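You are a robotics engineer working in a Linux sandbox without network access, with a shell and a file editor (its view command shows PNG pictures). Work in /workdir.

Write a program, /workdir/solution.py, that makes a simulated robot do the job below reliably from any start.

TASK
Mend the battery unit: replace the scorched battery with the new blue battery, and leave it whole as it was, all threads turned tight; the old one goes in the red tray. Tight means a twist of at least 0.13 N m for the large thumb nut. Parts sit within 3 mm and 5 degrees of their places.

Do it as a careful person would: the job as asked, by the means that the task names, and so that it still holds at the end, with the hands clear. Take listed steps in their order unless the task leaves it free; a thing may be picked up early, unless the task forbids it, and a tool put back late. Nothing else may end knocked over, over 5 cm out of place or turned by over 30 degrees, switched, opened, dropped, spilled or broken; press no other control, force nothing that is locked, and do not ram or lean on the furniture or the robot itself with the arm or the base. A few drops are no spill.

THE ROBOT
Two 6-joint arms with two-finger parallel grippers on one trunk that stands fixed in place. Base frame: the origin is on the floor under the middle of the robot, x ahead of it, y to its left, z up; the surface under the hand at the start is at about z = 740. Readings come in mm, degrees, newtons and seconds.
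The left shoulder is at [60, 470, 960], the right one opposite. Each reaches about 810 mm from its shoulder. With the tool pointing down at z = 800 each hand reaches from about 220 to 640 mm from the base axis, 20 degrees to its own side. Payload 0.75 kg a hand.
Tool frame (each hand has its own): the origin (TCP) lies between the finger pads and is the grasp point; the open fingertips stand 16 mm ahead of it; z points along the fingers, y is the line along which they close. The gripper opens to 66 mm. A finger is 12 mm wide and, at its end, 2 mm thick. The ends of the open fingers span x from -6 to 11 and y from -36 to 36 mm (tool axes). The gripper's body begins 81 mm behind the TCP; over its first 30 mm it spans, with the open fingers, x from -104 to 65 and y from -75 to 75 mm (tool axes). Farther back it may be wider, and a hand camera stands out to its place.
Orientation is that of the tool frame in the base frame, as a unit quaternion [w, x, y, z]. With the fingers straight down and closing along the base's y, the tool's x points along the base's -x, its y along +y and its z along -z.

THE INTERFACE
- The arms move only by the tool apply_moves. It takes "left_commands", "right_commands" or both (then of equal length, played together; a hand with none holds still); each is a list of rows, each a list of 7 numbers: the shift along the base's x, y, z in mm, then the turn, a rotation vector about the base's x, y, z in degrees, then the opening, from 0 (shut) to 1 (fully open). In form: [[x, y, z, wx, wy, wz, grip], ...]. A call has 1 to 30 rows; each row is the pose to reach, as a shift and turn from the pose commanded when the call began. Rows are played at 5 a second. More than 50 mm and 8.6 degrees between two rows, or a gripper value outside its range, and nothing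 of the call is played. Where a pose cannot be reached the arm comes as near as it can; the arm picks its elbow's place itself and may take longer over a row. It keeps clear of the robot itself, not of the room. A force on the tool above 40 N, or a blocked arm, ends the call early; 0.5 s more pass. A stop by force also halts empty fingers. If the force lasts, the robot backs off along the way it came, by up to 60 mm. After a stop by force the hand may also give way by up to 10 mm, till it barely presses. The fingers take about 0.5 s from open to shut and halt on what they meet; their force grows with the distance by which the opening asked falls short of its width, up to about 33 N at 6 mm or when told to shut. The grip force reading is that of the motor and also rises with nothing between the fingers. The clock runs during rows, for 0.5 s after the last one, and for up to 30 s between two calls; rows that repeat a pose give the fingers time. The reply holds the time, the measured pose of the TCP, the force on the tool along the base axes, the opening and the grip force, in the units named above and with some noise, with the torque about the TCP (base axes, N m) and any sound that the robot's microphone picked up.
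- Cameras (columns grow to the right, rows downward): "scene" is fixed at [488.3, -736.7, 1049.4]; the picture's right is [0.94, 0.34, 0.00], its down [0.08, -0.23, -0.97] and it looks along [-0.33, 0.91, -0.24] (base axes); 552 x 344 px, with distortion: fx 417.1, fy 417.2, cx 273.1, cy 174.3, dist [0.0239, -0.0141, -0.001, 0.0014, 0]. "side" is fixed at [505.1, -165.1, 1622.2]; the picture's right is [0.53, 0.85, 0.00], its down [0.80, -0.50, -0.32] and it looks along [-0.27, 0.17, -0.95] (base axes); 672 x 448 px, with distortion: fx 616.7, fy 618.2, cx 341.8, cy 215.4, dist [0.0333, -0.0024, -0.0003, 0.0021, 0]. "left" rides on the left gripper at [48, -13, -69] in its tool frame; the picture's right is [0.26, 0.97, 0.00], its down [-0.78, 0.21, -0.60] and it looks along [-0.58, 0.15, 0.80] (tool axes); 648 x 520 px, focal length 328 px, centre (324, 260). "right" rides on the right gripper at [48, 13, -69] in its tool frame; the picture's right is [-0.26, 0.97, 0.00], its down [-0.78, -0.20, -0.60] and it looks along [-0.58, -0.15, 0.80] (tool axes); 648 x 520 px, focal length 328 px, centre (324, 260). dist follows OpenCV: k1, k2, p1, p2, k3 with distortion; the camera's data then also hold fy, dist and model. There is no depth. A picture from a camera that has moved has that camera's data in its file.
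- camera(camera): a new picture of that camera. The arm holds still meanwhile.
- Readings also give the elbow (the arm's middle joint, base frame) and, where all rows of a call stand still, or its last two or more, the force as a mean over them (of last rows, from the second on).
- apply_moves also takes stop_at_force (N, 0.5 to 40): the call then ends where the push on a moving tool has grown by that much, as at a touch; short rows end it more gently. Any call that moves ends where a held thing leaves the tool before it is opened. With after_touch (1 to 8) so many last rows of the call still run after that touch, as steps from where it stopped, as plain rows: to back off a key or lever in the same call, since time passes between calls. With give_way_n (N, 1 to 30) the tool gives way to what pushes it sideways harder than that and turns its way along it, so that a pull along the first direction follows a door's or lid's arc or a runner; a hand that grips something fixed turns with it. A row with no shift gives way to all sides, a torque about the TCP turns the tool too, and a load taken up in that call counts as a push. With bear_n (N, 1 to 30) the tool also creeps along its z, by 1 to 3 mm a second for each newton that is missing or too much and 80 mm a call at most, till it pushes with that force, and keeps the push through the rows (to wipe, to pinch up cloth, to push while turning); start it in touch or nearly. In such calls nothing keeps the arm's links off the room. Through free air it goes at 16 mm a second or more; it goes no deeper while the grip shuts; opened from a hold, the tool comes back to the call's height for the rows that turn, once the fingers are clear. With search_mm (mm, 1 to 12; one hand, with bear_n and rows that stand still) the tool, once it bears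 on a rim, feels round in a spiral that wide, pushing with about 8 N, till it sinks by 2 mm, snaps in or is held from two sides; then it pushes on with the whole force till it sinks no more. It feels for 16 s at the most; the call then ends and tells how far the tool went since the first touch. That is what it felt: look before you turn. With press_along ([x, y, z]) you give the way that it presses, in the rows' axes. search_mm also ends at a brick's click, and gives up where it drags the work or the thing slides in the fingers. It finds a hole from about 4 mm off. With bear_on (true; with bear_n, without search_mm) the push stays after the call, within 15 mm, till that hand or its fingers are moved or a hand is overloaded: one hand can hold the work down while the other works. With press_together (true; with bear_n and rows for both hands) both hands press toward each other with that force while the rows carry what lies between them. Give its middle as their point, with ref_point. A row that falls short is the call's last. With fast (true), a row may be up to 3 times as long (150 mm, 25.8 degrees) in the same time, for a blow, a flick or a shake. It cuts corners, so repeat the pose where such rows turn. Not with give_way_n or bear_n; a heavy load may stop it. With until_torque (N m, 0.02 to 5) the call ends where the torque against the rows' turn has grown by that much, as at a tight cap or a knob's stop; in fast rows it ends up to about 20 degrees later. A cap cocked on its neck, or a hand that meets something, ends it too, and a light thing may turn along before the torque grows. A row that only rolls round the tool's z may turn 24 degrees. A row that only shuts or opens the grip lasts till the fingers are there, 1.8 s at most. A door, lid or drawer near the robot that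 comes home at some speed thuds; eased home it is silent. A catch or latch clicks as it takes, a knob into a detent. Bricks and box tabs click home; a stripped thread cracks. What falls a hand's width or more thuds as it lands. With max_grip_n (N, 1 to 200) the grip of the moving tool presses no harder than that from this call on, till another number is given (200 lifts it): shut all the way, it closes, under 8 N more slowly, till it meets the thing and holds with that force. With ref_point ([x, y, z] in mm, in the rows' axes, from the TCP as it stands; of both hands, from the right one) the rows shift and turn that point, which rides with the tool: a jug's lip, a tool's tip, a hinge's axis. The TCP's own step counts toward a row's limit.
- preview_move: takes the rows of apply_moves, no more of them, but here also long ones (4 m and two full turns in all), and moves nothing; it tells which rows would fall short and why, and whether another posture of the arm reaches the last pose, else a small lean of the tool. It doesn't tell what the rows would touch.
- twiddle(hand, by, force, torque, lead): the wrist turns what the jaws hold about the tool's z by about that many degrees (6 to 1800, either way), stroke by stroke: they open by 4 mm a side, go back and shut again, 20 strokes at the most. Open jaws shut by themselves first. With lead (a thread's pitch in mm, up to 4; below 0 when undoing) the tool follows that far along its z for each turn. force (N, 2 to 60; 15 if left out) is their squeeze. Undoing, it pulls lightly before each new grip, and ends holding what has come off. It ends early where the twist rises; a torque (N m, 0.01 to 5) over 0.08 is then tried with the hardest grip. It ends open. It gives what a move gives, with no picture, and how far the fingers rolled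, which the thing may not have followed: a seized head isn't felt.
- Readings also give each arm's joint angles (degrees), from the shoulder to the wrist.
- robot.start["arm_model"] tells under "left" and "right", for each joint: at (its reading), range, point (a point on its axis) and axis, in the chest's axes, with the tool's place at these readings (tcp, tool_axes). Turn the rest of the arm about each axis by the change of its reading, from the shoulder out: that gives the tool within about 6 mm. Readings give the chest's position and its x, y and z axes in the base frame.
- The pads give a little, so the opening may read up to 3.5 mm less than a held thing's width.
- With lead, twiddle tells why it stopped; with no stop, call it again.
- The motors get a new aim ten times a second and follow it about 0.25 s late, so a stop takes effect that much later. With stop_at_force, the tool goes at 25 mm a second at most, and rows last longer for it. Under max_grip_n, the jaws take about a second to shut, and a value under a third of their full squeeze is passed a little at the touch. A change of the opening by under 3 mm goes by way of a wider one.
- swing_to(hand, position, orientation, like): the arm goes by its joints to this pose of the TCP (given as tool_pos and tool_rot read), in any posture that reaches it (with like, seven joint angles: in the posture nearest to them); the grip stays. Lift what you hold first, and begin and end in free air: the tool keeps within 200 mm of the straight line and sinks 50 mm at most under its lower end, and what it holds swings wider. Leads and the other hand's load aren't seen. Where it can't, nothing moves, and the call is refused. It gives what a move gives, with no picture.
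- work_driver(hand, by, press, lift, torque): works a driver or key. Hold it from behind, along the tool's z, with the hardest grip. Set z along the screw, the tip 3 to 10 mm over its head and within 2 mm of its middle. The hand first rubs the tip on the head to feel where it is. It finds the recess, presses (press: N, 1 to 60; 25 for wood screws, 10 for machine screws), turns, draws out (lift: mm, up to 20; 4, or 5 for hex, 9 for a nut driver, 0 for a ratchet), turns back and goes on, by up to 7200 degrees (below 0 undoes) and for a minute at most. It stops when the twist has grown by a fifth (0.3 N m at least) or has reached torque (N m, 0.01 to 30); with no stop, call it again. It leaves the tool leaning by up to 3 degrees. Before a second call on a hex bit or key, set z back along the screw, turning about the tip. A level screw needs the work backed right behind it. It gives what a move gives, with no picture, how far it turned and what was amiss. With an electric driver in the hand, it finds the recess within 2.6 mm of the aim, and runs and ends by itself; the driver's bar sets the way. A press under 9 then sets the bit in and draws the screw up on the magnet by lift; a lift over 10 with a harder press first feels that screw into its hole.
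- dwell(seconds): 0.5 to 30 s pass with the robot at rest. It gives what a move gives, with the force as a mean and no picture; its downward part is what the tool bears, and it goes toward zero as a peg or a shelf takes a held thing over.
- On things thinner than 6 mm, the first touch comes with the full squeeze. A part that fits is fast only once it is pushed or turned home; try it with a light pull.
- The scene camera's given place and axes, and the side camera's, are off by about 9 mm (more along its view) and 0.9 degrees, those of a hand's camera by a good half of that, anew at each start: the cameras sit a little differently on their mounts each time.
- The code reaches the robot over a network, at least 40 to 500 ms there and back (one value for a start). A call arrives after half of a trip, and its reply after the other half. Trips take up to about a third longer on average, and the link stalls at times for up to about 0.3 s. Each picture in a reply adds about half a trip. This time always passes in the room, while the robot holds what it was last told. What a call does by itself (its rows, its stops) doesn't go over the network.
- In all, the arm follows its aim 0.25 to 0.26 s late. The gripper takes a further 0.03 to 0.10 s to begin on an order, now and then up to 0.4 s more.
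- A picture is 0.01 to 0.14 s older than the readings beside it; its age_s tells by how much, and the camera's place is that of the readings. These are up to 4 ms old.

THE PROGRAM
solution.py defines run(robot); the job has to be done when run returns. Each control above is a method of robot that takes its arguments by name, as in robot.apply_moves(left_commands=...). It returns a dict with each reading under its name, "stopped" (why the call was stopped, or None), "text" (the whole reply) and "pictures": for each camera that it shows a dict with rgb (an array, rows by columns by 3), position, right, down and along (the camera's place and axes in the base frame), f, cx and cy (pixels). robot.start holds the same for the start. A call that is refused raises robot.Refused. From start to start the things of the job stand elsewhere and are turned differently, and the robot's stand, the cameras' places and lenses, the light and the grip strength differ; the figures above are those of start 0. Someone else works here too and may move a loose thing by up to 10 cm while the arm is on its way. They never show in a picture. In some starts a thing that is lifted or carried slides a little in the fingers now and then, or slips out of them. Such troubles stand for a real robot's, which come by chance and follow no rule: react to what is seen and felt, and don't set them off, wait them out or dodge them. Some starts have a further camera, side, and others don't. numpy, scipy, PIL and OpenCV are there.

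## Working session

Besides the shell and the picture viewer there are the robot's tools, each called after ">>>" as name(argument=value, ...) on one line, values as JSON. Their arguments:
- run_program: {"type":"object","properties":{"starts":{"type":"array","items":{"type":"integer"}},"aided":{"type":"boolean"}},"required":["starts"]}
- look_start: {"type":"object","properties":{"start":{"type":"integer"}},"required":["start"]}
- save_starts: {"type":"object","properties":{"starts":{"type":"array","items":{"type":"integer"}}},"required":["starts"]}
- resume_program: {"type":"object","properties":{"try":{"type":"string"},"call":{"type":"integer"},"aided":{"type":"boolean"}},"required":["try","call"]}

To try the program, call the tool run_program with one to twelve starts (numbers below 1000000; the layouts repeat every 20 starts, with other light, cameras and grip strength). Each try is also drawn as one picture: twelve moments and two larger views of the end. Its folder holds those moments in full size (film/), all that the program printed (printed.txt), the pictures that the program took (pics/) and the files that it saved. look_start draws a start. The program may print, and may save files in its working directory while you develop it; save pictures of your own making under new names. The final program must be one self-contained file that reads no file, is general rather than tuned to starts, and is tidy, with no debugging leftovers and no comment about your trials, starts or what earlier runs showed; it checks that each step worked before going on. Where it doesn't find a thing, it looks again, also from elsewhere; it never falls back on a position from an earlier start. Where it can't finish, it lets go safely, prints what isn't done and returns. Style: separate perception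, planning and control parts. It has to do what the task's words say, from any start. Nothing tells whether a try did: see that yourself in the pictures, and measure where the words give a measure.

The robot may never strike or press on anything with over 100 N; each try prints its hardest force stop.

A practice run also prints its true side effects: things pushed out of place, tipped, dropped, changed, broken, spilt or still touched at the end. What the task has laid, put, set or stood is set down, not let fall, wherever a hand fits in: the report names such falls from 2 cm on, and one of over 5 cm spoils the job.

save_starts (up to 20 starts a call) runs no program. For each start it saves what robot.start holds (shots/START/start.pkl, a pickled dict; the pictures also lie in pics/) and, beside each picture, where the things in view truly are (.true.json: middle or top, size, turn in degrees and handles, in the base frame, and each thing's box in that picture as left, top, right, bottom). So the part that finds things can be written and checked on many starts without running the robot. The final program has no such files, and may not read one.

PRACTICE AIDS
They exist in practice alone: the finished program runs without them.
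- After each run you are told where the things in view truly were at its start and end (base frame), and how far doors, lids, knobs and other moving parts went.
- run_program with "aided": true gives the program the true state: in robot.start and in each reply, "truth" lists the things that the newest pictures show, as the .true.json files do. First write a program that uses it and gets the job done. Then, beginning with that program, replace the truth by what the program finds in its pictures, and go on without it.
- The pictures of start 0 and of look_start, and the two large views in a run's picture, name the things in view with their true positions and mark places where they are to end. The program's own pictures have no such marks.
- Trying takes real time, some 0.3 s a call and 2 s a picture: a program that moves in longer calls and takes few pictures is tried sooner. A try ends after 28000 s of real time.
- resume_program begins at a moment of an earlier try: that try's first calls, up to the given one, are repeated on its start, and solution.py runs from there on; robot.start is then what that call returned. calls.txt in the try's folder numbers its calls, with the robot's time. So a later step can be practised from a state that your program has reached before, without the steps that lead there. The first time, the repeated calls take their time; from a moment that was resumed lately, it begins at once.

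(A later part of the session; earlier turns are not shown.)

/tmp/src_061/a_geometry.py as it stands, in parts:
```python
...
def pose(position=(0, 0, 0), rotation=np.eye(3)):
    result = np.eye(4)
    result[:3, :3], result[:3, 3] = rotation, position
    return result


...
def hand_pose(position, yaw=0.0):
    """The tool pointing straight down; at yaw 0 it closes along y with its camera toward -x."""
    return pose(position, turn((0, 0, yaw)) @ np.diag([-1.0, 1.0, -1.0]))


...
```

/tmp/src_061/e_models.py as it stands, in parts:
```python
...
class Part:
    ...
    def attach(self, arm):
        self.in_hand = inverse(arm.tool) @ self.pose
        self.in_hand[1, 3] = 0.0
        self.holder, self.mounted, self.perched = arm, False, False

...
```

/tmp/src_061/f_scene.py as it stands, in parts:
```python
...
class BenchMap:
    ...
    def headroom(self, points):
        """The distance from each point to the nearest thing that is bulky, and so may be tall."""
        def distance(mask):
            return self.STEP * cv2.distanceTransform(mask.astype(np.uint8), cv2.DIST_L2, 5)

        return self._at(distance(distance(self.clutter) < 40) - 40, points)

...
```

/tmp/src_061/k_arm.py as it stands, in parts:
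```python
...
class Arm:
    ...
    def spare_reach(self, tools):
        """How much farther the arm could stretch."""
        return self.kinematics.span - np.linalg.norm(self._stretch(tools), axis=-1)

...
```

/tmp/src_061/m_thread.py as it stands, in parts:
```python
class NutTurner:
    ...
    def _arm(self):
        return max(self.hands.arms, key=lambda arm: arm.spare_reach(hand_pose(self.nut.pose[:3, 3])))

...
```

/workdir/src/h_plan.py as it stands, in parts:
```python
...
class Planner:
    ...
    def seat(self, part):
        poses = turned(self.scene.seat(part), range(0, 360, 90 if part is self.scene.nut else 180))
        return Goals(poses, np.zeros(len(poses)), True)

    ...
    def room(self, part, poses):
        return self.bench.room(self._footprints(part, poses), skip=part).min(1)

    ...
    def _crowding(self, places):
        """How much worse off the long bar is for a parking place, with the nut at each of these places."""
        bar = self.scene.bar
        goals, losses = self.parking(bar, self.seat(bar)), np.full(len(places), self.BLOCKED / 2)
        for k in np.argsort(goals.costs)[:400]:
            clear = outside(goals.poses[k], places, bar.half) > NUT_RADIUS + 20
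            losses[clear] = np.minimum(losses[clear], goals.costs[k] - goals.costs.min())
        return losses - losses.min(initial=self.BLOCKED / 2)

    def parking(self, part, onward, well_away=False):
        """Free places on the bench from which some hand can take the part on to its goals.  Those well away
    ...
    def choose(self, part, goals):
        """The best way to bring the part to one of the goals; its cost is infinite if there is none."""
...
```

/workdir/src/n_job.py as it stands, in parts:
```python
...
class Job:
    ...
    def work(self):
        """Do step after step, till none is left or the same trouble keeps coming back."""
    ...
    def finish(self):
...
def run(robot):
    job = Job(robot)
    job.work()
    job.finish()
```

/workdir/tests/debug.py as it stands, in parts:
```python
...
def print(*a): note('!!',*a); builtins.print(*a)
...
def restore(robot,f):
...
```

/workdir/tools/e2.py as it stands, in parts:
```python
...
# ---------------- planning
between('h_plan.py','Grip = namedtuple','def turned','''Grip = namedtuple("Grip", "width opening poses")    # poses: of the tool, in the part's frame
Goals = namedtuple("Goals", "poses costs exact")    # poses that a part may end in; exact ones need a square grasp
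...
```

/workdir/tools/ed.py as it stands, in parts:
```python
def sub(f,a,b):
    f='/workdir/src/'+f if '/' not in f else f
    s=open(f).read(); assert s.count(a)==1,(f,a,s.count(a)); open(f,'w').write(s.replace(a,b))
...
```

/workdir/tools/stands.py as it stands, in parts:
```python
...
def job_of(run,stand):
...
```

```bash
cd /workdir/tools; cat > nutpark.py <<'E'
from stands import *
def one(run):
    job=job_of(run,None); sc,pl=job.scene,job.planner; arm=job.turner._arm(); arm._t=sc.nut.pose@hand_pose((0,0,13)); sc.nut.attach(arm); out=[]
    for crowd in (False,True):
        if not crowd: pl._crowding=lambda p:0
        else: del pl._crowding
        m=pl.choose(sc.nut,pl.parking(sc.nut,pl.seat(sc.nut))); p=m.goal[:3,3]
        out.append('%s c%d room%d head%d front%d sp%d'%((p-sc.case.pose[:3,3])[:2].round(),m.cost,sc.bench.room(p,sc.nut),sc.bench.headroom(p),p[0]-sc.bench.front,arm.spare_reach(hand_pose(p+(0,0,13)))))
    return '%s %s %s'%(run[14:],sc.case.pose[:2,3].round(),' -> '.join(out) if out[0]!=out[1] else 'same '+out[0])
runs=[r for r in sorted(glob.glob('/workdir/runs/0[56][0289]_*')) if r[14:17] in('058','059','060','062') and os.path.exists(r+'/snap_17.pkl')]
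with mp.Pool(2) as pool:
    for l in pool.imap(one,runs): builtins.print(l)
E
python3 nutpark.py; timeout 500 python3 synth.py 350 280 > /tmp/sweep.txt; wc -l /tmp/sweep.txt; grep '!\|FAIL\|AWAY\|drag' /tmp/sweep.txt | cut -c1-170
```

```text
058_start30 [415.  11.] [-20. 140.] c112 room56 head162 front142 sp142 -> [-20. 140.] c113 room56 head162 front142 sp142
058_start32 [317.  10.] [-20. 140.] c57 room54 head169 front113 sp205 -> [-40. 130.] c72 room48 head191 front93 sp208
058_start33 [365.   9.] [-10. 140.] c61 room52 head151 front150 sp171 -> [-10. 140.] c73 room52 head151 front150 sp171
058_start35 [324.  12.] [-40. 220.] c93 room50 head208 front92 sp277 -> [-50. 130.] c110 room47 head191 front82 sp213
058_start44 [467. -37.] [-110.  -30.] c678 room52 head220 front52 sp107 -> [-100.  -20.] c696 room44 head208 front62 sp93
058_start49 [467. -38.] [-110.  -30.] c685 room55 head220 front52 sp104 -> [-110.  -30.] c703 room55 head220 front52 sp104
059_start30 [415.  11.] [-20. 140.] c112 room56 head163 front143 sp142 -> [-20. 140.] c114 room56 head163 front143 sp142
059_start34 [368. -90.] [ -80. -120.] c80 room48 head196 front80 sp256 -> [ -90. -180.] c112 room54 head216 front70 sp306
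059_start36 [316.  10.] [ 20. 160.] c71 room56 head122 front155 sp198 -> [ 10. 140.] c80 room49 head138 front145 sp189
059_start37 [366.  59.] [-20. 140.] c58 room58 head215 front141 sp212 -> [-20. 140.] c59 room58 head215 front141 sp212
059_start38 [418.   9.] [-70. 130.] c624 room52 head214 front92 sp165 -> [-40. 130.] c628 room47 head184 front122 sp144
059_start39 [414.  59.] [-20. 140.] c58 room57 head159 front142 sp177 -> [-30. 130.] c66 room47 head174 front132 sp178
059_start40 [416.  10.] [-70. 150.] c125 room51 head209 front90 sp182 -> [-60. 160.] c140 room51 head199 front100 sp182
059_start41 [418.  11.] [-70. 130.] c121 room51 head210 front92 sp166 -> [-60. 140.] c125 room56 head199 front102 sp167
059_start42 [419.   9.] [  0. 150.] c135 room52 head170 front163 sp129 -> [  0. 140.] c141 room52 head162 front163 sp123
059_start43 [367. -42.] same [-110.  -70.] c109 room51 head216 front52 sp197
059_start45 [316.   9.] same [-40. 230.] c95 room55 head202 front92 sp288
059_start51 [466. -40.] same [-110.  -30.] c676 room52 head216 front55 sp106
060_start46 [365. -93.] [  30. -140.] c77 room51 head90 front191 sp194 -> [ -90. -100.] c93 room46 head204 front71 sp253
060_start47 [362. -91.] same [-100.  -20.] c121 room45 head204 front61 sp195
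060_start48 [370. -40.] same [-110.  -70.] c110 room53 head212 front51 sp193
060_start50 [413.  10.] [-20. 140.] c112 room54 head163 front141 sp143 -> [-10. 140.] c113 room52 head151 front151 sp135
060_start52 [320.   9.] [-20. 140.] c57 room54 head179 front115 sp203 -> [-40. 130.] c70 room48 head190 front95 sp207
060_start53 [364.  10.] [-10. 140.] c61 room52 head151 front150 sp172 -> [-10. 140.] c73 room52 head151 front150 sp172
060_start54 [367. -90.] [ -80. -120.] c76 room47 head202 front82 sp257 -> [-110.  -20.] c111 room52 head217 front52 sp192
060_start55 [324.  13.] [-40. 220.] c93 room51 head177 front91 sp278 -> [-50. 140.] c105 room51 head198 front81 sp222
060_start56 [318.  11.] [ 20. 140.] c71 room56 head125 front153 sp182 -> [ 10. 200.] c84 room49 head121 front143 sp233
060_start57 [367.  61.] same [-20. 140.] c58 room54 head160 front138 sp213
060_start64 [468. -36.] [-100.  -30.] c677 room43 head207 front64 sp101 -> [-100.  -20.] c694 room47 head205 front64 sp93
060_start69 [467. -39.] [-110.  -30.] c683 room54 head220 front53 sp105 -> [-110.  -30.] c700 room54 head220 front53 sp105
062_start105 [314.  14.] [-40. 230.] c95 room55 head180 front93 sp294 -> [-40. 230.] c96 room55 head180 front93 sp294
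062_start108 [369. -41.] [-100.  -70.] c92 room52 head208 front61 sp189 -> [-100.  -70.] c110 room52 head208 front61 sp189
280 /tmp/sweep.txt
545 case [468. -94.] new [395.  42.] tray [ 395. -284.] sp49 nutR p barR p scoR t barR AWAY newL p newR f barR f nutR f
```

```bash
cd /workdir/tools; python3 - <<'E'
from ed import *
sub('h_plan.py','''        """How much worse off the long bar is for a parking place, with the nut at each of these places."""
''','''        """How much worse off the long bar is for a parking place, with the nut at each of these places.
        A little does not count."""
''')
sub('h_plan.py','''        return losses - losses.min(initial=self.BLOCKED / 2)
''','''        return np.maximum(losses - losses.min(initial=self.BLOCKED / 2) - 60, 0)
''')
E
python3 synmap.py 88 195 254 82 29 204 | grep -v "^\["; python3 stands.py 062_start108 - 365,-40 368,-38 371,-40;  cat build.py; ls ../tests; ls -t ../tests | head -3; cat ../tests/$(ls -t ../tests | grep -v debug | head -1)
```

```text
88 sp119 nutR p barR p scoR t newR f barR f nutR f
195 sp45 nutR p barR p scoR t newL p newR f barR f nutR f
254 sp12 nutR p barR p scoR t newL p newR f barR f nutR f
82 sp26 nutL p barL p barL AWAY scoL p scoR t newL f barL f nutL f
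29 sp77 nutR p barR p scoR t barL AWAY newL p newR f barL f nutR f
204 sp44 nutR p barR p scoR t newL p newR f barR f nutR f
062_start108 None case [369. -41.] new [339. 160.] tray [ 337. -219.] sp74 nutR p barR p scoR t newL p newR f barR f nutR f
062_start108 (365, -40) case [365. -40.] new [335. 161.] tray [ 333. -219.] sp77 nutR p barR p scoR t barL AWAY newL p newR f barL f nutR f
062_start108 (368, -38) case [368. -38.] new [338. 163.] tray [ 336. -217.] sp73 nutR p barR p scoR t barL AWAY newL p newR f barL f nutR f
062_start108 (371, -40) case [371. -40.] new [341. 161.] tray [ 339. -219.] sp73 nutR p barR p scoR t barL AWAY newL p newR f barL f nutR f
"""build.py [test file]: solution.py = src + debug helpers (+ test);  build.py final: src alone, without #dbg"""
import sys,glob,re
s=''.join(open(f).read() for f in sorted(glob.glob('/workdir/src/*.py')))
if sys.argv[1:]==['final']:
    s=''.join(l for l in s.splitlines(True) if '#dbg' not in l)
else:
    s+='\n\n'+open('/workdir/tests/debug.py').read()
    if sys.argv[1:]: s+='\n\n'+open(sys.argv[1]).read()
    s+='''

_run=run
def run(robot):
    import sys; sys.path.insert(0,'/workdir/tools')
    from rec import Rec
    np.set_printoptions(precision=2,suppress=True,linewidth=200)
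    r=Rec(robot)
    try: _run(r)
    finally: r.save(); open('notes.txt','w').write('\\n'.join(NOTES)+'\\n')
'''
open('/workdir/solution.py','w').write(s)
common.py
debug.py
drop.py
drop_t.py
res.py
s1.py
s2.py
s3.py
survey.py
t1.py
t10.py
t2.py
t3.py
t4.py
t5.py
t6.py
t7.py
t8.py
t9.py
debug.py
drop.py
drop_t.py
def run(robot):
    job=restore(robot,'/workdir/runs/048_start28/snap_108.pkl'); h=job.hands; sc=job.scene; part=getattr(sc,'old'); rng=np.random.default_rng(1)
    key={'nut':'nut','old':'scorch','new':'blue batt','bar':'clamp'}['old']
    def true():
        T=[t for t in robot.log[-1][2].get('truth') or [] if key in t['name'] and 'centre' in t and length(np.array(t['centre'])-sc.good.pose[:3,3])>9]
        return (T[0]['centre'],T[0].get('tilt',0)) if T else None
    ident=Scene.identify
    def identify(self,sight,p,e):
        r=ident(self,sight,p,e); note('VERDICT',p.name,r,self.in_tray(p),p.lying,p.perched,p.pose[:3,3].round(),round(tilt_of(p.pose)),'truth',true(),'call',len(robot.log)-1); return r
    Scene.identify=identify
    if 1<0 or 1>99:
        def latest():
            for n,k,r in reversed(robot.log):
                T=[t for t in r.get('truth') or [] if key in t['name'] and 'centre' in t] if n=='camera' else []
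                if T: return T[0]
        def aided(self,sight,p,e):
            t=latest(); tilt=t.get('tilt',0); p.lying=0 if tilt<45 else 180 if tilt>135 else 90; a=max(abs(tilt-p.lying),1)
            M=[self._match(sight,p,level_pose(*t['centre'],y),(2,2,1,a,a,12)) for l,y in p.ways if l==p.lying]; M=[m for m in M if m]
            note('AIDED',t['centre'],tilt,len(M),'call',len(robot.log)-1)
            return self._take(sight,p,max(M,key=lambda m:m.merit).pose if M else level_pose(*t['centre']))
        Scene.identify=aided
        Scene.hints=lambda self,sights,p,fallen:[(sights[-1],level_pose(*latest()['centre']))]
        insp=Hands.inspect
        def inspect(self,p,e):
            arm,tool=self.planner.close_view(p,e[:3,3]); arm.grip=1.0
            for a in (120,240):
                t=pose(e[:3,3])@level_pose(0,0,0,a)@inverse(pose(e[:3,3]))@tool
                if abs(arm.roll_at(t))<165 and t[0,3]>240: self.approach(arm,t); self.scene.track(self.picture(arm),self.scene.case)
            return insp(self,p,e)
        Hands.inspect=inspect
    for mode in ['u-34,-122','u0,-95','u-34,-140','u-80,-180','u0,-34','u-10,-50','u25,-180']:
        def get(): job.fetch(part,job.planner.tray() if part is sc.old else job.planner.seat(part))
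        if not job.attempt('get',get): break
        arm=part.holder; c=sc.case.pose[:3,3]; side=np.sign(arm.kinematics.shoulder[1])
        try:
            if mode[0]=='i':
                o=part._outline; part._outline=lambda eye: o(eye)[(o(eye).tone!=TONES['light']).any(1)]
                part.lying=UPSIDE_DOWN; h.turn_over(arm); arm=part.holder; h.park(arm,job.planner.seat(part)); part._outline=o
            elif mode[0]=='b':
                m=job.planner.choose(part,job.planner.parking(part,job.planner.seat(part))); p=m.goal[:3,3].copy(); p[0]=max(p[0],h.bench.front+100)
                if length(p[:2]-sc.tray.pose[:2,3])<130: p[:2]=c[0]-30,c[1]+170
                h.carry_to(arm,pose(p,part.pose[:3,:3])); h.move(arm,raised(arm.tool,25))
                tilt=float(mode[1:]); ax=np.cross((0,0,1),unit((arm.tool[:3,3]-arm.kinematics.shoulder)*(1,1,0))); h.move(arm,raised(arm.tool,max(tilt-50,0))); h.move(arm,moved(arm.tool,np.r_[0,0,0,-tilt*ax]),stride=8)
            elif mode[0]=='p':
                x,y,w=eval(mode[1:]); g=level_pose(x,y,BENCH+part.half[2],w); G=turned(g,(0,180)); g=min(G,key=lambda g:abs(arm.roll_at(g@inverse(part.in_hand))))
                h.carry_to(arm,g)
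            elif mode[0]=='s':
                m=job.planner.choose(part,job.planner.parking(part,job.planner.seat(part))); p=m.goal[:3,3].copy(); p[0]=max(p[0],h.bench.front+90)
                if length(p[:2]-sc.tray.pose[:2,3])<130: p[:2]=c[0]-30,c[1]+170
                h.carry_to(arm,pose(p,part.pose[:3,:3])); h.move(arm,raised(arm.tool,45))
                ax=arm.tool[:3,0]; out=np.cross((0,0,1),unit((arm.tool[:3,3]-arm.kinematics.shoulder)*(1,1,0))); h.move(arm,moved(arm.tool,np.r_[0,0,0,-float(mode[1:])*ax*np.sign(ax@out)]),stride=8)
                h.move(arm,raised(arm.tool,BENCH+52-part.pose[2,3]),stride=8)
            else:
                dx,dy=eval(mode[1:]); p=carry(sc.case.pose,(dx,dy,0)); h.carry_to(arm,pose(p,part.pose[:3,:3]))
                h.move(arm,raised(arm.tool,max(BENCH+59+part.half[2]-part.pose[2,3],0)))
            h.open(arm,66); h.rig.call('dwell',seconds=1); part.lose(); note('DROPPED',mode,part.pose[:3,3])
            h.move(arm,hand_pose(arm.tool[:3,3]+(0,0,50),yaw_of(arm.tool)+180))
        except job.troubles as t: print(t)
        if not job.attempt('find',job.find_again): break
    else: job.attempt('get',job.discard_old if part is sc.old else get); note('IN TRAY',sc.in_tray(sc.old))
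```

```bash
cd /workdir/tools; python3 - <<'E'
from ed import *
sub('h_plan.py','''        """How much worse off the long bar is for a parking place, with the nut at each of these places.
        A little does not count."""
''','''        """How much worse off the long bar is for a parking place, with the nut at each of these places."""
''')
sub('h_plan.py','''        return np.maximum(losses - losses.min(initial=self.BLOCKED / 2) - 60, 0)
''','''        return losses - losses.min(initial=self.BLOCKED / 2)
''')
E
cd /workdir; cat > tests/way.py <<'E'
def run(robot):
    job=restore(robot,'/workdir/runs/062_start108/snap_127.pkl'); job.work(); job.finish()
E
python3 tools/build.py tests/way.py
```

```text
(no output)
```

>>> resume_program(try="062_start108", call=127, aided=true)

```text
start 108: the program ran to its end; ended at 677 s after 239 calls; force stops 0; side effects: none; picture: runs/063_start108/film.png
truly, at the start (base frame, mm): blue battery middle [365.0, -6.0, 763.0], turned -90.0 degrees; blue battery middle [335.0, 160.0, 749.0], turned -28.0 degrees; yellow clamp bar middle [365.0, -40.0, 778.0], turned -90.0 degrees; large thumb nut middle [365.0, -40.0, 789.0], turned -90.0 degrees; scorched battery middle [365.0, -74.0, 763.0], turned -90.0 degrees; red tray top [331.0, -219.0, 744.0], turned -76.0 degrees; red tray middle [331.0, -219.0, 753.0], turned -76.0 degrees; battery unit case middle [365.0, -40.0, 765.0], turned -90.0 degrees; insulating tape middle [495.0, 40.0, 749.0], turned -90.0 degrees; small screw middle [549.0, 129.0, 756.0], turned 70.0 degrees; parts bin middle [590.0, -100.0, 802.0], turned -90.0 degrees; red plug middle [401.0, -410.0, 746.0], turned -90.0 degrees; pencil middle [585.0, -245.0, 744.0],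 turned 8.0 degrees; steel parts dish middle [570.0, 150.0, 761.0], turned -90.0 degrees; tester's TEST key middle [525.0, 307.0, 764.0], slid to -0.0 (shut 0.0, open 2.0); cell tester's contact clip middle [515.0, 333.0, 770.0], turned to -0.0 degrees (shut 0.0, open 100.0)
truly, at the end (base frame, mm): blue battery middle [366.0, -6.0, 763.0], turned -90.0 degrees; blue battery middle [365.0, -73.0, 763.0], turned -90.0 degrees; yellow clamp bar middle [366.0, -40.0, 778.0], turned -90.0 degrees; large thumb nut middle [365.0, -40.0, 789.0], turned 137.0 degrees; scorched battery middle [331.0, -217.0, 753.0], turned -91.0 degrees; red tray top [331.0, -219.0, 744.0], turned -76.0 degrees; red tray middle [331.0, -219.0, 753.0], turned -76.0 degrees; red plug middle [401.0, -410.0, 746.0], turned -90.0 degrees; red lead middle [315.0, -460.0, 743.0]; red plug middle [401.0, -510.0, 746.0], turned -90.0 degrees; cell tester middle [545.0, 330.0, 754.0], turned -96.0 degrees; small circuit board middle [500.0, 470.0, 744.0], turned -83.0 degrees; white plug middle [400.0, -562.0, 746.0], turned -90.0 degrees; rechargeable cell middle [538.0, 425.0, 742.0], turned -66.0 degrees; battery unit case middle [365.0, -40.0, 765.0], turned -90.0 degrees; rechargeable cell middle [579.0, 398.0, 742.0], turned -116.0 degrees
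truly, parts that move: tester's TEST key slides from 0 (shut) to 2 (open) mm: -0 at the start, -0 to -0 on the way, -0 at the end; cell tester's contact clip turns from 0 (shut) to 100 (open) degrees: -0 at the start, -0 to -0 on the way, -0 at the end
The thumb nut is tight at about 0.38 N m.
The battery unit is mended.
```

```bash
cd /workdir; grep "^park\|^fetch\|^==\|^make\|^pass\|^line\|^home\|^seated" runs/063_start108/notes.txt | cut -c1-120; cat src/m_thread.py
```

```text
== put in the new battery call 0 t 241.90
make way clamp bar 711.07
park clamp bar [ 20. 280.   5.] 30.51 707.57
fetch new battery 0 left True 70 roll 107.00 tilt 0.00
park new battery [-110.    70.     9.5] 1.68 70.61
fetch new battery 0 right False 26 roll -65.00 tilt 0.00
line up [ 0.55 -0.12  0.36  0.23 -0.2  -0.12]
pass 9.60 (0 0 0) ([0.12 0.05 3.89] 0.26 0.23)
home 3.10 ([0.33 0.04 3.79] 0.26 0.23)
seated ([-0.03  0.11  0.14] 0.40 0.14)
== put on the clamp bar call 65 t 377.30
fetch clamp bar 0 left False 593 roll -24.00 tilt 0.00
line up [ 0.19 -0.13  0.77 -0.13 -0.19 -0.32]
pass 17.00 (0 0 0) ([ 0.06 -0.74 15.53] 0.19 0.01)
pass 17.00 (1.50 0 0.70) ([-0.26  0.84 18.52] 0.31 0.69)
pass 17.00 (-1.50 0 -0.70) ([-0.81 -0.03  7.32] 0.82 -0.58)
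pass 8.00 (0 0 0) ([-1.02  0.53  0.23] 0.52 -0.10)
home 0.00 ([-0.48 -0.71  0.53] 0.32 -0.10)
seated ([ 0.03 -0.8   0.06] 0.21 0.13)
== put on the thumb nut call 100 t 448.30
fetch thumb nut 0 right False 1 roll -60.00 tilt 0.00
line up [-0.46  0.46 -2.2  -0.01  0.09  0.16]
== turn the thumb nut tight call 130 t 514.30


class NutTurner:
    """Turns the thumb nut in strokes of the wrist's last joint, with a look before each new grip."""

    SWEEP = 165.0                  # the joint goes this far to either side
    FREE = THREAD_LENGTH - 0.5     # height above its seat at which the nut rests loose on the stud
    INWARD = 0.6                   # from the pads' edge; a nut held farther off the joint's axis drags the case
    LIGHT_PULL = 7.0               # how far a free nut would rise; too little to lift the unit
    STIFFNESS = 0.17               # N m for each degree by which the joint trails its aim
    FRICTION = 0.07                # N m that the joint itself takes
    SNUG, FAIR, TIGHT = 0.07, 0.17, 0.25

    def __init__(self, hands):
        self.hands, self.scene, self.nut = hands, hands.scene, hands.scene.nut
        self.thread_left = 0.0     # the nut surely has this far to go to its seat
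        self.snug = False          # it has been felt to reach its seat

    def _arm(self):
        return max(self.hands.arms, key=lambda arm: arm.spare_reach(hand_pose(self.nut.pose[:3, 3])))

    def _tool(self, arm, roll, height):
        """The tool so high over the nut's middle, with the last joint at this angle."""
        place = self.nut.pose[:3, 3] + (0, 0, height)
        return hand_pose(place, roll - arm.roll_at(hand_pose(place)))

    def _come_over(self, arm, roll):
        arm.grip = self.hands.planner.grip(self.nut).opening / FULL_GAP
        self.hands.approach(arm, self._tool(arm, 0.9 * roll, 65))
        self.hands.look(arm, self.scene.case)
        self.hands.move(arm, self._tool(arm, 0.9 * roll, 28), stride=12)
        arm.roll(roll - arm.roll_angle)

    def _upright(self, arm, height):
        return hand_pose(self.nut.pose[:3, 3] + (0, 0, height), yaw_of(arm.tool) + 180)

    def _rise(self, arm):
        """How high the nut stands above its seat."""
        rise = self.scene.measure_nut(self.hands.look(arm, self.scene.case))
        note('rise', rise)  #dbg
        if rise is None:
            self.nut.lose()
            raise Trouble("the thumb nut isn't on the stud")
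        return rise

    def _grip(self, arm):
        """Take hold of the nut and bear on it lightly; returns how the last joint trails in free air."""
        target = self._upright(arm, 13.3) @ pose((-self.INWARD, 0, 0))
        self.hands.press(arm, target, stride=5)
        arm.settle(target, (1.2, 1, 2, 1.2, 1.2, 5), 4)
        note('grip', motion(target, arm.tool)[:3])  #dbg
        slack = arm.roll_trail
        arm.set_grip(0, max_grip_n=200)
        if abs(arm.gap - self.hands.planner.grip(self.nut).width) > 4.5:
            raise Trouble("the fingers have missed the thumb nut")
        arm.bear(2)
        return slack

    def _stroke(self, arm, roll):
        """Turn the gripped nut till the last joint is at this angle; returns how far the nut has climbed."""
        start = arm.roll_angle
        stopped = arm.roll(roll - start)
        self.hands.touched = True
        self.hands.check_hold(arm)
        if stopped or arm.gap < 0.6 * self.hands.planner.grip(self.nut).width:
            raise Trouble("the fingers have slid off the thumb nut")
        return THREAD_PITCH * (arm.roll_angle - start) / 360

    def _draw_back(self, arm, roll):
        """Let go, and turn the hand back above the nut."""
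        self.hands.open(arm, self.hands.planner.grip(self.nut).opening)
        self.hands.move(arm, self._upright(arm, 26), stride=8, wait=1)
        arm.roll(roll - arm.roll_angle)

    def _comes_off(self, arm, pull):
        """Pull on the gripped nut; tells whether it leaves the unit."""
        before = arm.tool[2, 3]
        arm.pull(pull)
        rise = arm.tool[2, 3] - before
        note('pull', rise)  #dbg
        if rise > 3 and rise - self.scene.case_rise(self.hands.picture(arm)) > 2.5:
            return True
        arm.bear(1)
        return False

    def unscrew(self):
        """Ends with the nut in the hand.  Stiff joints may swallow a light pull, so each is a little harder."""
        arm, pull = self._arm(), self.LIGHT_PULL
        self._come_over(arm, -self.SWEEP)
        undone = self._rise(arm)
        for _ in range(14):
            self._grip(arm)
            undone += self._stroke(arm, self.SWEEP)
            over = arm.tool[2, 3] - self.scene.seat(self.nut)[2, 3] - self.FREE
            if undone > THREAD_LENGTH - 0.1:
                if self._comes_off(arm, pull):
                    self.nut.put(level_pose(*arm.tool[:2, 3], arm.tool[2, 3] - over))
                    self.nut.attach(arm)
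                    return self.hands.lift(arm)
                pull = min(pull + 2.5, 2 * self.LIGHT_PULL)
            self._draw_back(arm, -self.SWEEP)
            undone = max(undone, self._rise(arm) - 0.3)
        raise Trouble("the thumb nut doesn't come off")

    def start(self, arm):
        """Set the held nut on the stud and give it its first turn."""
        hands, nut = self.hands, self.nut
        entry = STUD_TOP + BENCH - (self.scene.seat(nut)[2, 3] - NUT_HALF_HEIGHT)
        for aside in hands.ASIDE:
            tool = self.scene.seat(nut) @ inverse(nut.in_hand)
            yaw = self.SWEEP - 8 - arm.roll_at(tool)
            hands.line_up(arm, yaw, entry, aside)
            hands.press(arm, hands.over_seat(nut, yaw, self.FREE - 3.5, aside))
            arm.bear(4)
            note('on stud', self.scene.off_seat(nut, nut.pose)[0])  #dbg
            self._stroke(arm, -self.SWEEP)
            if not self._comes_off(arm, self.LIGHT_PULL):
                self.thread_left, self.snug = THREAD_LENGTH - THREAD_PITCH, False
                nut.put(raised(self.scene.seat(nut), self.thread_left), mounted=True)
                return self._draw_back(arm, self.SWEEP)
            hands.lift(arm)
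        raise Trouble("the thumb nut doesn't take the thread")

    def _feel_home(self, arm, slack):
        """Turn on in short steps to the end of the stroke; returns the twist once the nut is tight.
        The twist has to show both in the torque and in how far the last joint trails.  Fingers that
        slip over the flutes for long at a fair twist can give no more.  The nut creeps in the fingers
        during a stroke, so it gets a fresh grip for the last turn."""
        last, best, slipping = 0.0, 0.0, 0.0
        while arm.roll_angle > 10 - self.SWEEP:
            step = 6.0 if last > self.SNUG or self.snug else 15.0
            if arm.roll(-step, wait=1):
                if best > self.FAIR:
                    return best
                raise Trouble("the wrist was stopped while it turned the thumb nut")
            torque = arm.reading("ft_torque")[2]
            now = min(self.STIFFNESS * (slack - arm.roll_trail) - self.FRICTION, torque)
            note('twist %.0f %.2f' % (arm.roll_angle, now), arm.reading('ft_torque')[2], arm.gap) if now > 0.06 or last > 0.06 else 0  #dbg
            last, best = now, max(best, (now + last) / 2)
            slipping += step * (best > self.FAIR)
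            if best > self.TIGHT or now > 1.5 * self.TIGHT or slipping > 60:
                arm.roll(now / self.STIFFNESS)
                return max(best, now)
            if torque > self.FAIR and not self.snug:
                self.snug = True
                if arm.roll_angle < self.SWEEP - 90:
                    break
        return None

    def tighten(self):
        """Run the nut down and turn it tight; returns the twist."""
        arm = self._arm()
        if length(arm.tool[:3, 3] - self.nut.pose[:3, 3]) > 40 or arm.roll_angle < self.SWEEP - 10:
            self._come_over(arm, self.SWEEP)
        for _ in range(18):
            far = min(self.thread_left, self._rise(arm) - 1.2) > 1.3
            self.thread_left -= THREAD_PITCH
            slack = self._grip(arm)
            if far:
                self._stroke(arm, -self.SWEEP)
            else:
                twist = self._feel_home(arm, slack)
                if twist:
                    self._draw_back(arm, arm.roll_angle)
                    if self._rise(arm) < 2.5:
                        return twist
                    raise Trouble("the thumb nut is stuck above the bar")
            self._draw_back(arm, self.SWEEP)
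        raise Trouble("the thumb nut doesn't come tight")
```

```bash
cd /workdir; python3 tools/build.py final; awk 'length>120' solution.py; wc -l solution.py; python3 -m py_compile solution.py; grep -n -i "truth\|dbg\|pickle\|note(\|snapshot" solution.py; diff /tmp/final_061.py solution.py; rm -rf /tmp/src_064; cp -r src /tmp/src_064; cp solution.py /tmp/final_064.py
```

```text
2569 solution.py
1364,1365c1364,1381
<     def parking(self, part, onward):
<         """Free places on the bench from which some hand can take the part on to its goals."""
---
>     def _shared(self, points, spare):
>         """Whether both hands reach each point with so much to spare."""
>         tools = np.tile(hand_pose((0, 0, 0)), (*points.shape[:-1], 1, 1))
>         tools[..., :3, 3] = points
>         return np.all([arm.spare_reach(tools) > spare for arm in self.arms], 0)
> 
>     def _crowding(self, places):
>         """How much worse off the long bar is for a parking place, with the nut at each of these places."""
>         bar = self.scene.bar
>         goals, losses = self.parking(bar, self.seat(bar)), np.full(len(places), self.BLOCKED / 2)
>         for k in np.argsort(goals.costs)[:400]:
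>             clear = outside(goals.poses[k], places, bar.half) > NUT_RADIUS + 20
>             losses[clear] = np.minimum(losses[clear], goals.costs[k] - goals.costs.min())
>         return losses - losses.min(initial=self.BLOCKED / 2)
> 
>     def parking(self, part, onward, well_away=False):
>         """Free places on the bench from which some hand can take the part on to its goals.  Those well away
>         from what both hands reach will do even if the part must be handed back from there."""
1376,1379c1392,1395
<         if part in (scene.nut, scene.bar):    # leave free what both hands reach
<             tools = np.tile(hand_pose((0, 0, 0)), (*self._footprints(part, poses).shape[:2], 1, 1))
<             tools[..., :3, 3] = self._footprints(part, poses)
<             costs += 500 * np.all([arm.spare_reach(tools) > 20 for arm in self.arms], 0).mean(1)
---
>         if well_away:
>             costs[self._shared(self._footprints(part, poses), -60).any(1)] = np.inf
>         elif part in (scene.nut, scene.bar):    # leave free what both hands reach
>             costs += 500 * self._shared(self._footprints(part, poses), 20).mean(1)
1381a1398,1400
>             if scene.bar.mounted and not scene.new.mounted:
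>                 costs += self._crowding(poses[:, :3, 3])
>         at_most = self.STRETCHED + self.RELAY if well_away else np.inf
1383c1402
<                          + (self._cost(arm, part, onward.poses @ grasp) + onward.costs).min()
---
>                          + min((self._cost(arm, part, onward.poses @ grasp) + onward.costs).min(), at_most)
1435a1455,1467
>     def in_the_way(self, part, goals):
>         """The loose part, if any, that lies where this one could be handed on toward its goals."""
>         scene = self.scene
>         others = [other for other in (scene.nut, scene.bar, scene.new) if other is not part and not other.mounted]
>         for other in others:
>             other.known = False
>         relay = self.choose(part, self.parking(part, goals))
>         for other in others:
>             other.known = True
>         if others and relay.cost < self.BLOCKED:
>             return min(others, key=lambda other: outside(other.pose, relay.goal[:3, 3], other.half))
>         return None
> 
2054c2086
<     def park(self, arm, onward):
---
>     def park(self, arm, onward, well_away=False):
2059c2091
<             move = self.planner.choose(part, self.planner.parking(part, onward))
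---
>             move = self.planner.choose(part, self.planner.parking(part, onward, well_away))
2424c2456
<         for _ in range(6):
---
>         for _ in range(8):
2428a2461,2462
>             if move.cost >= self.planner.BLOCKED and self.make_way(part, goals):
>                 continue
2438a2473,2485
> 
>     def make_way(self, part, goals):
>         """Clear the place by which the part can be handed on; tells whether something was moved for that."""
>         other = self.planner.in_the_way(part, goals)
>         if other is None:
>             return False
>         onward = self.planner.seat(other)
>         move = self.planner.choose(other, self.planner.parking(other, onward, well_away=True))
>         if move.cost >= self.planner.BLOCKED:
>             return False
>         self.hands.pick(move.arm, other, move.grasp)
>         self.hands.park(move.arm, onward, well_away=True)
>         return True
```

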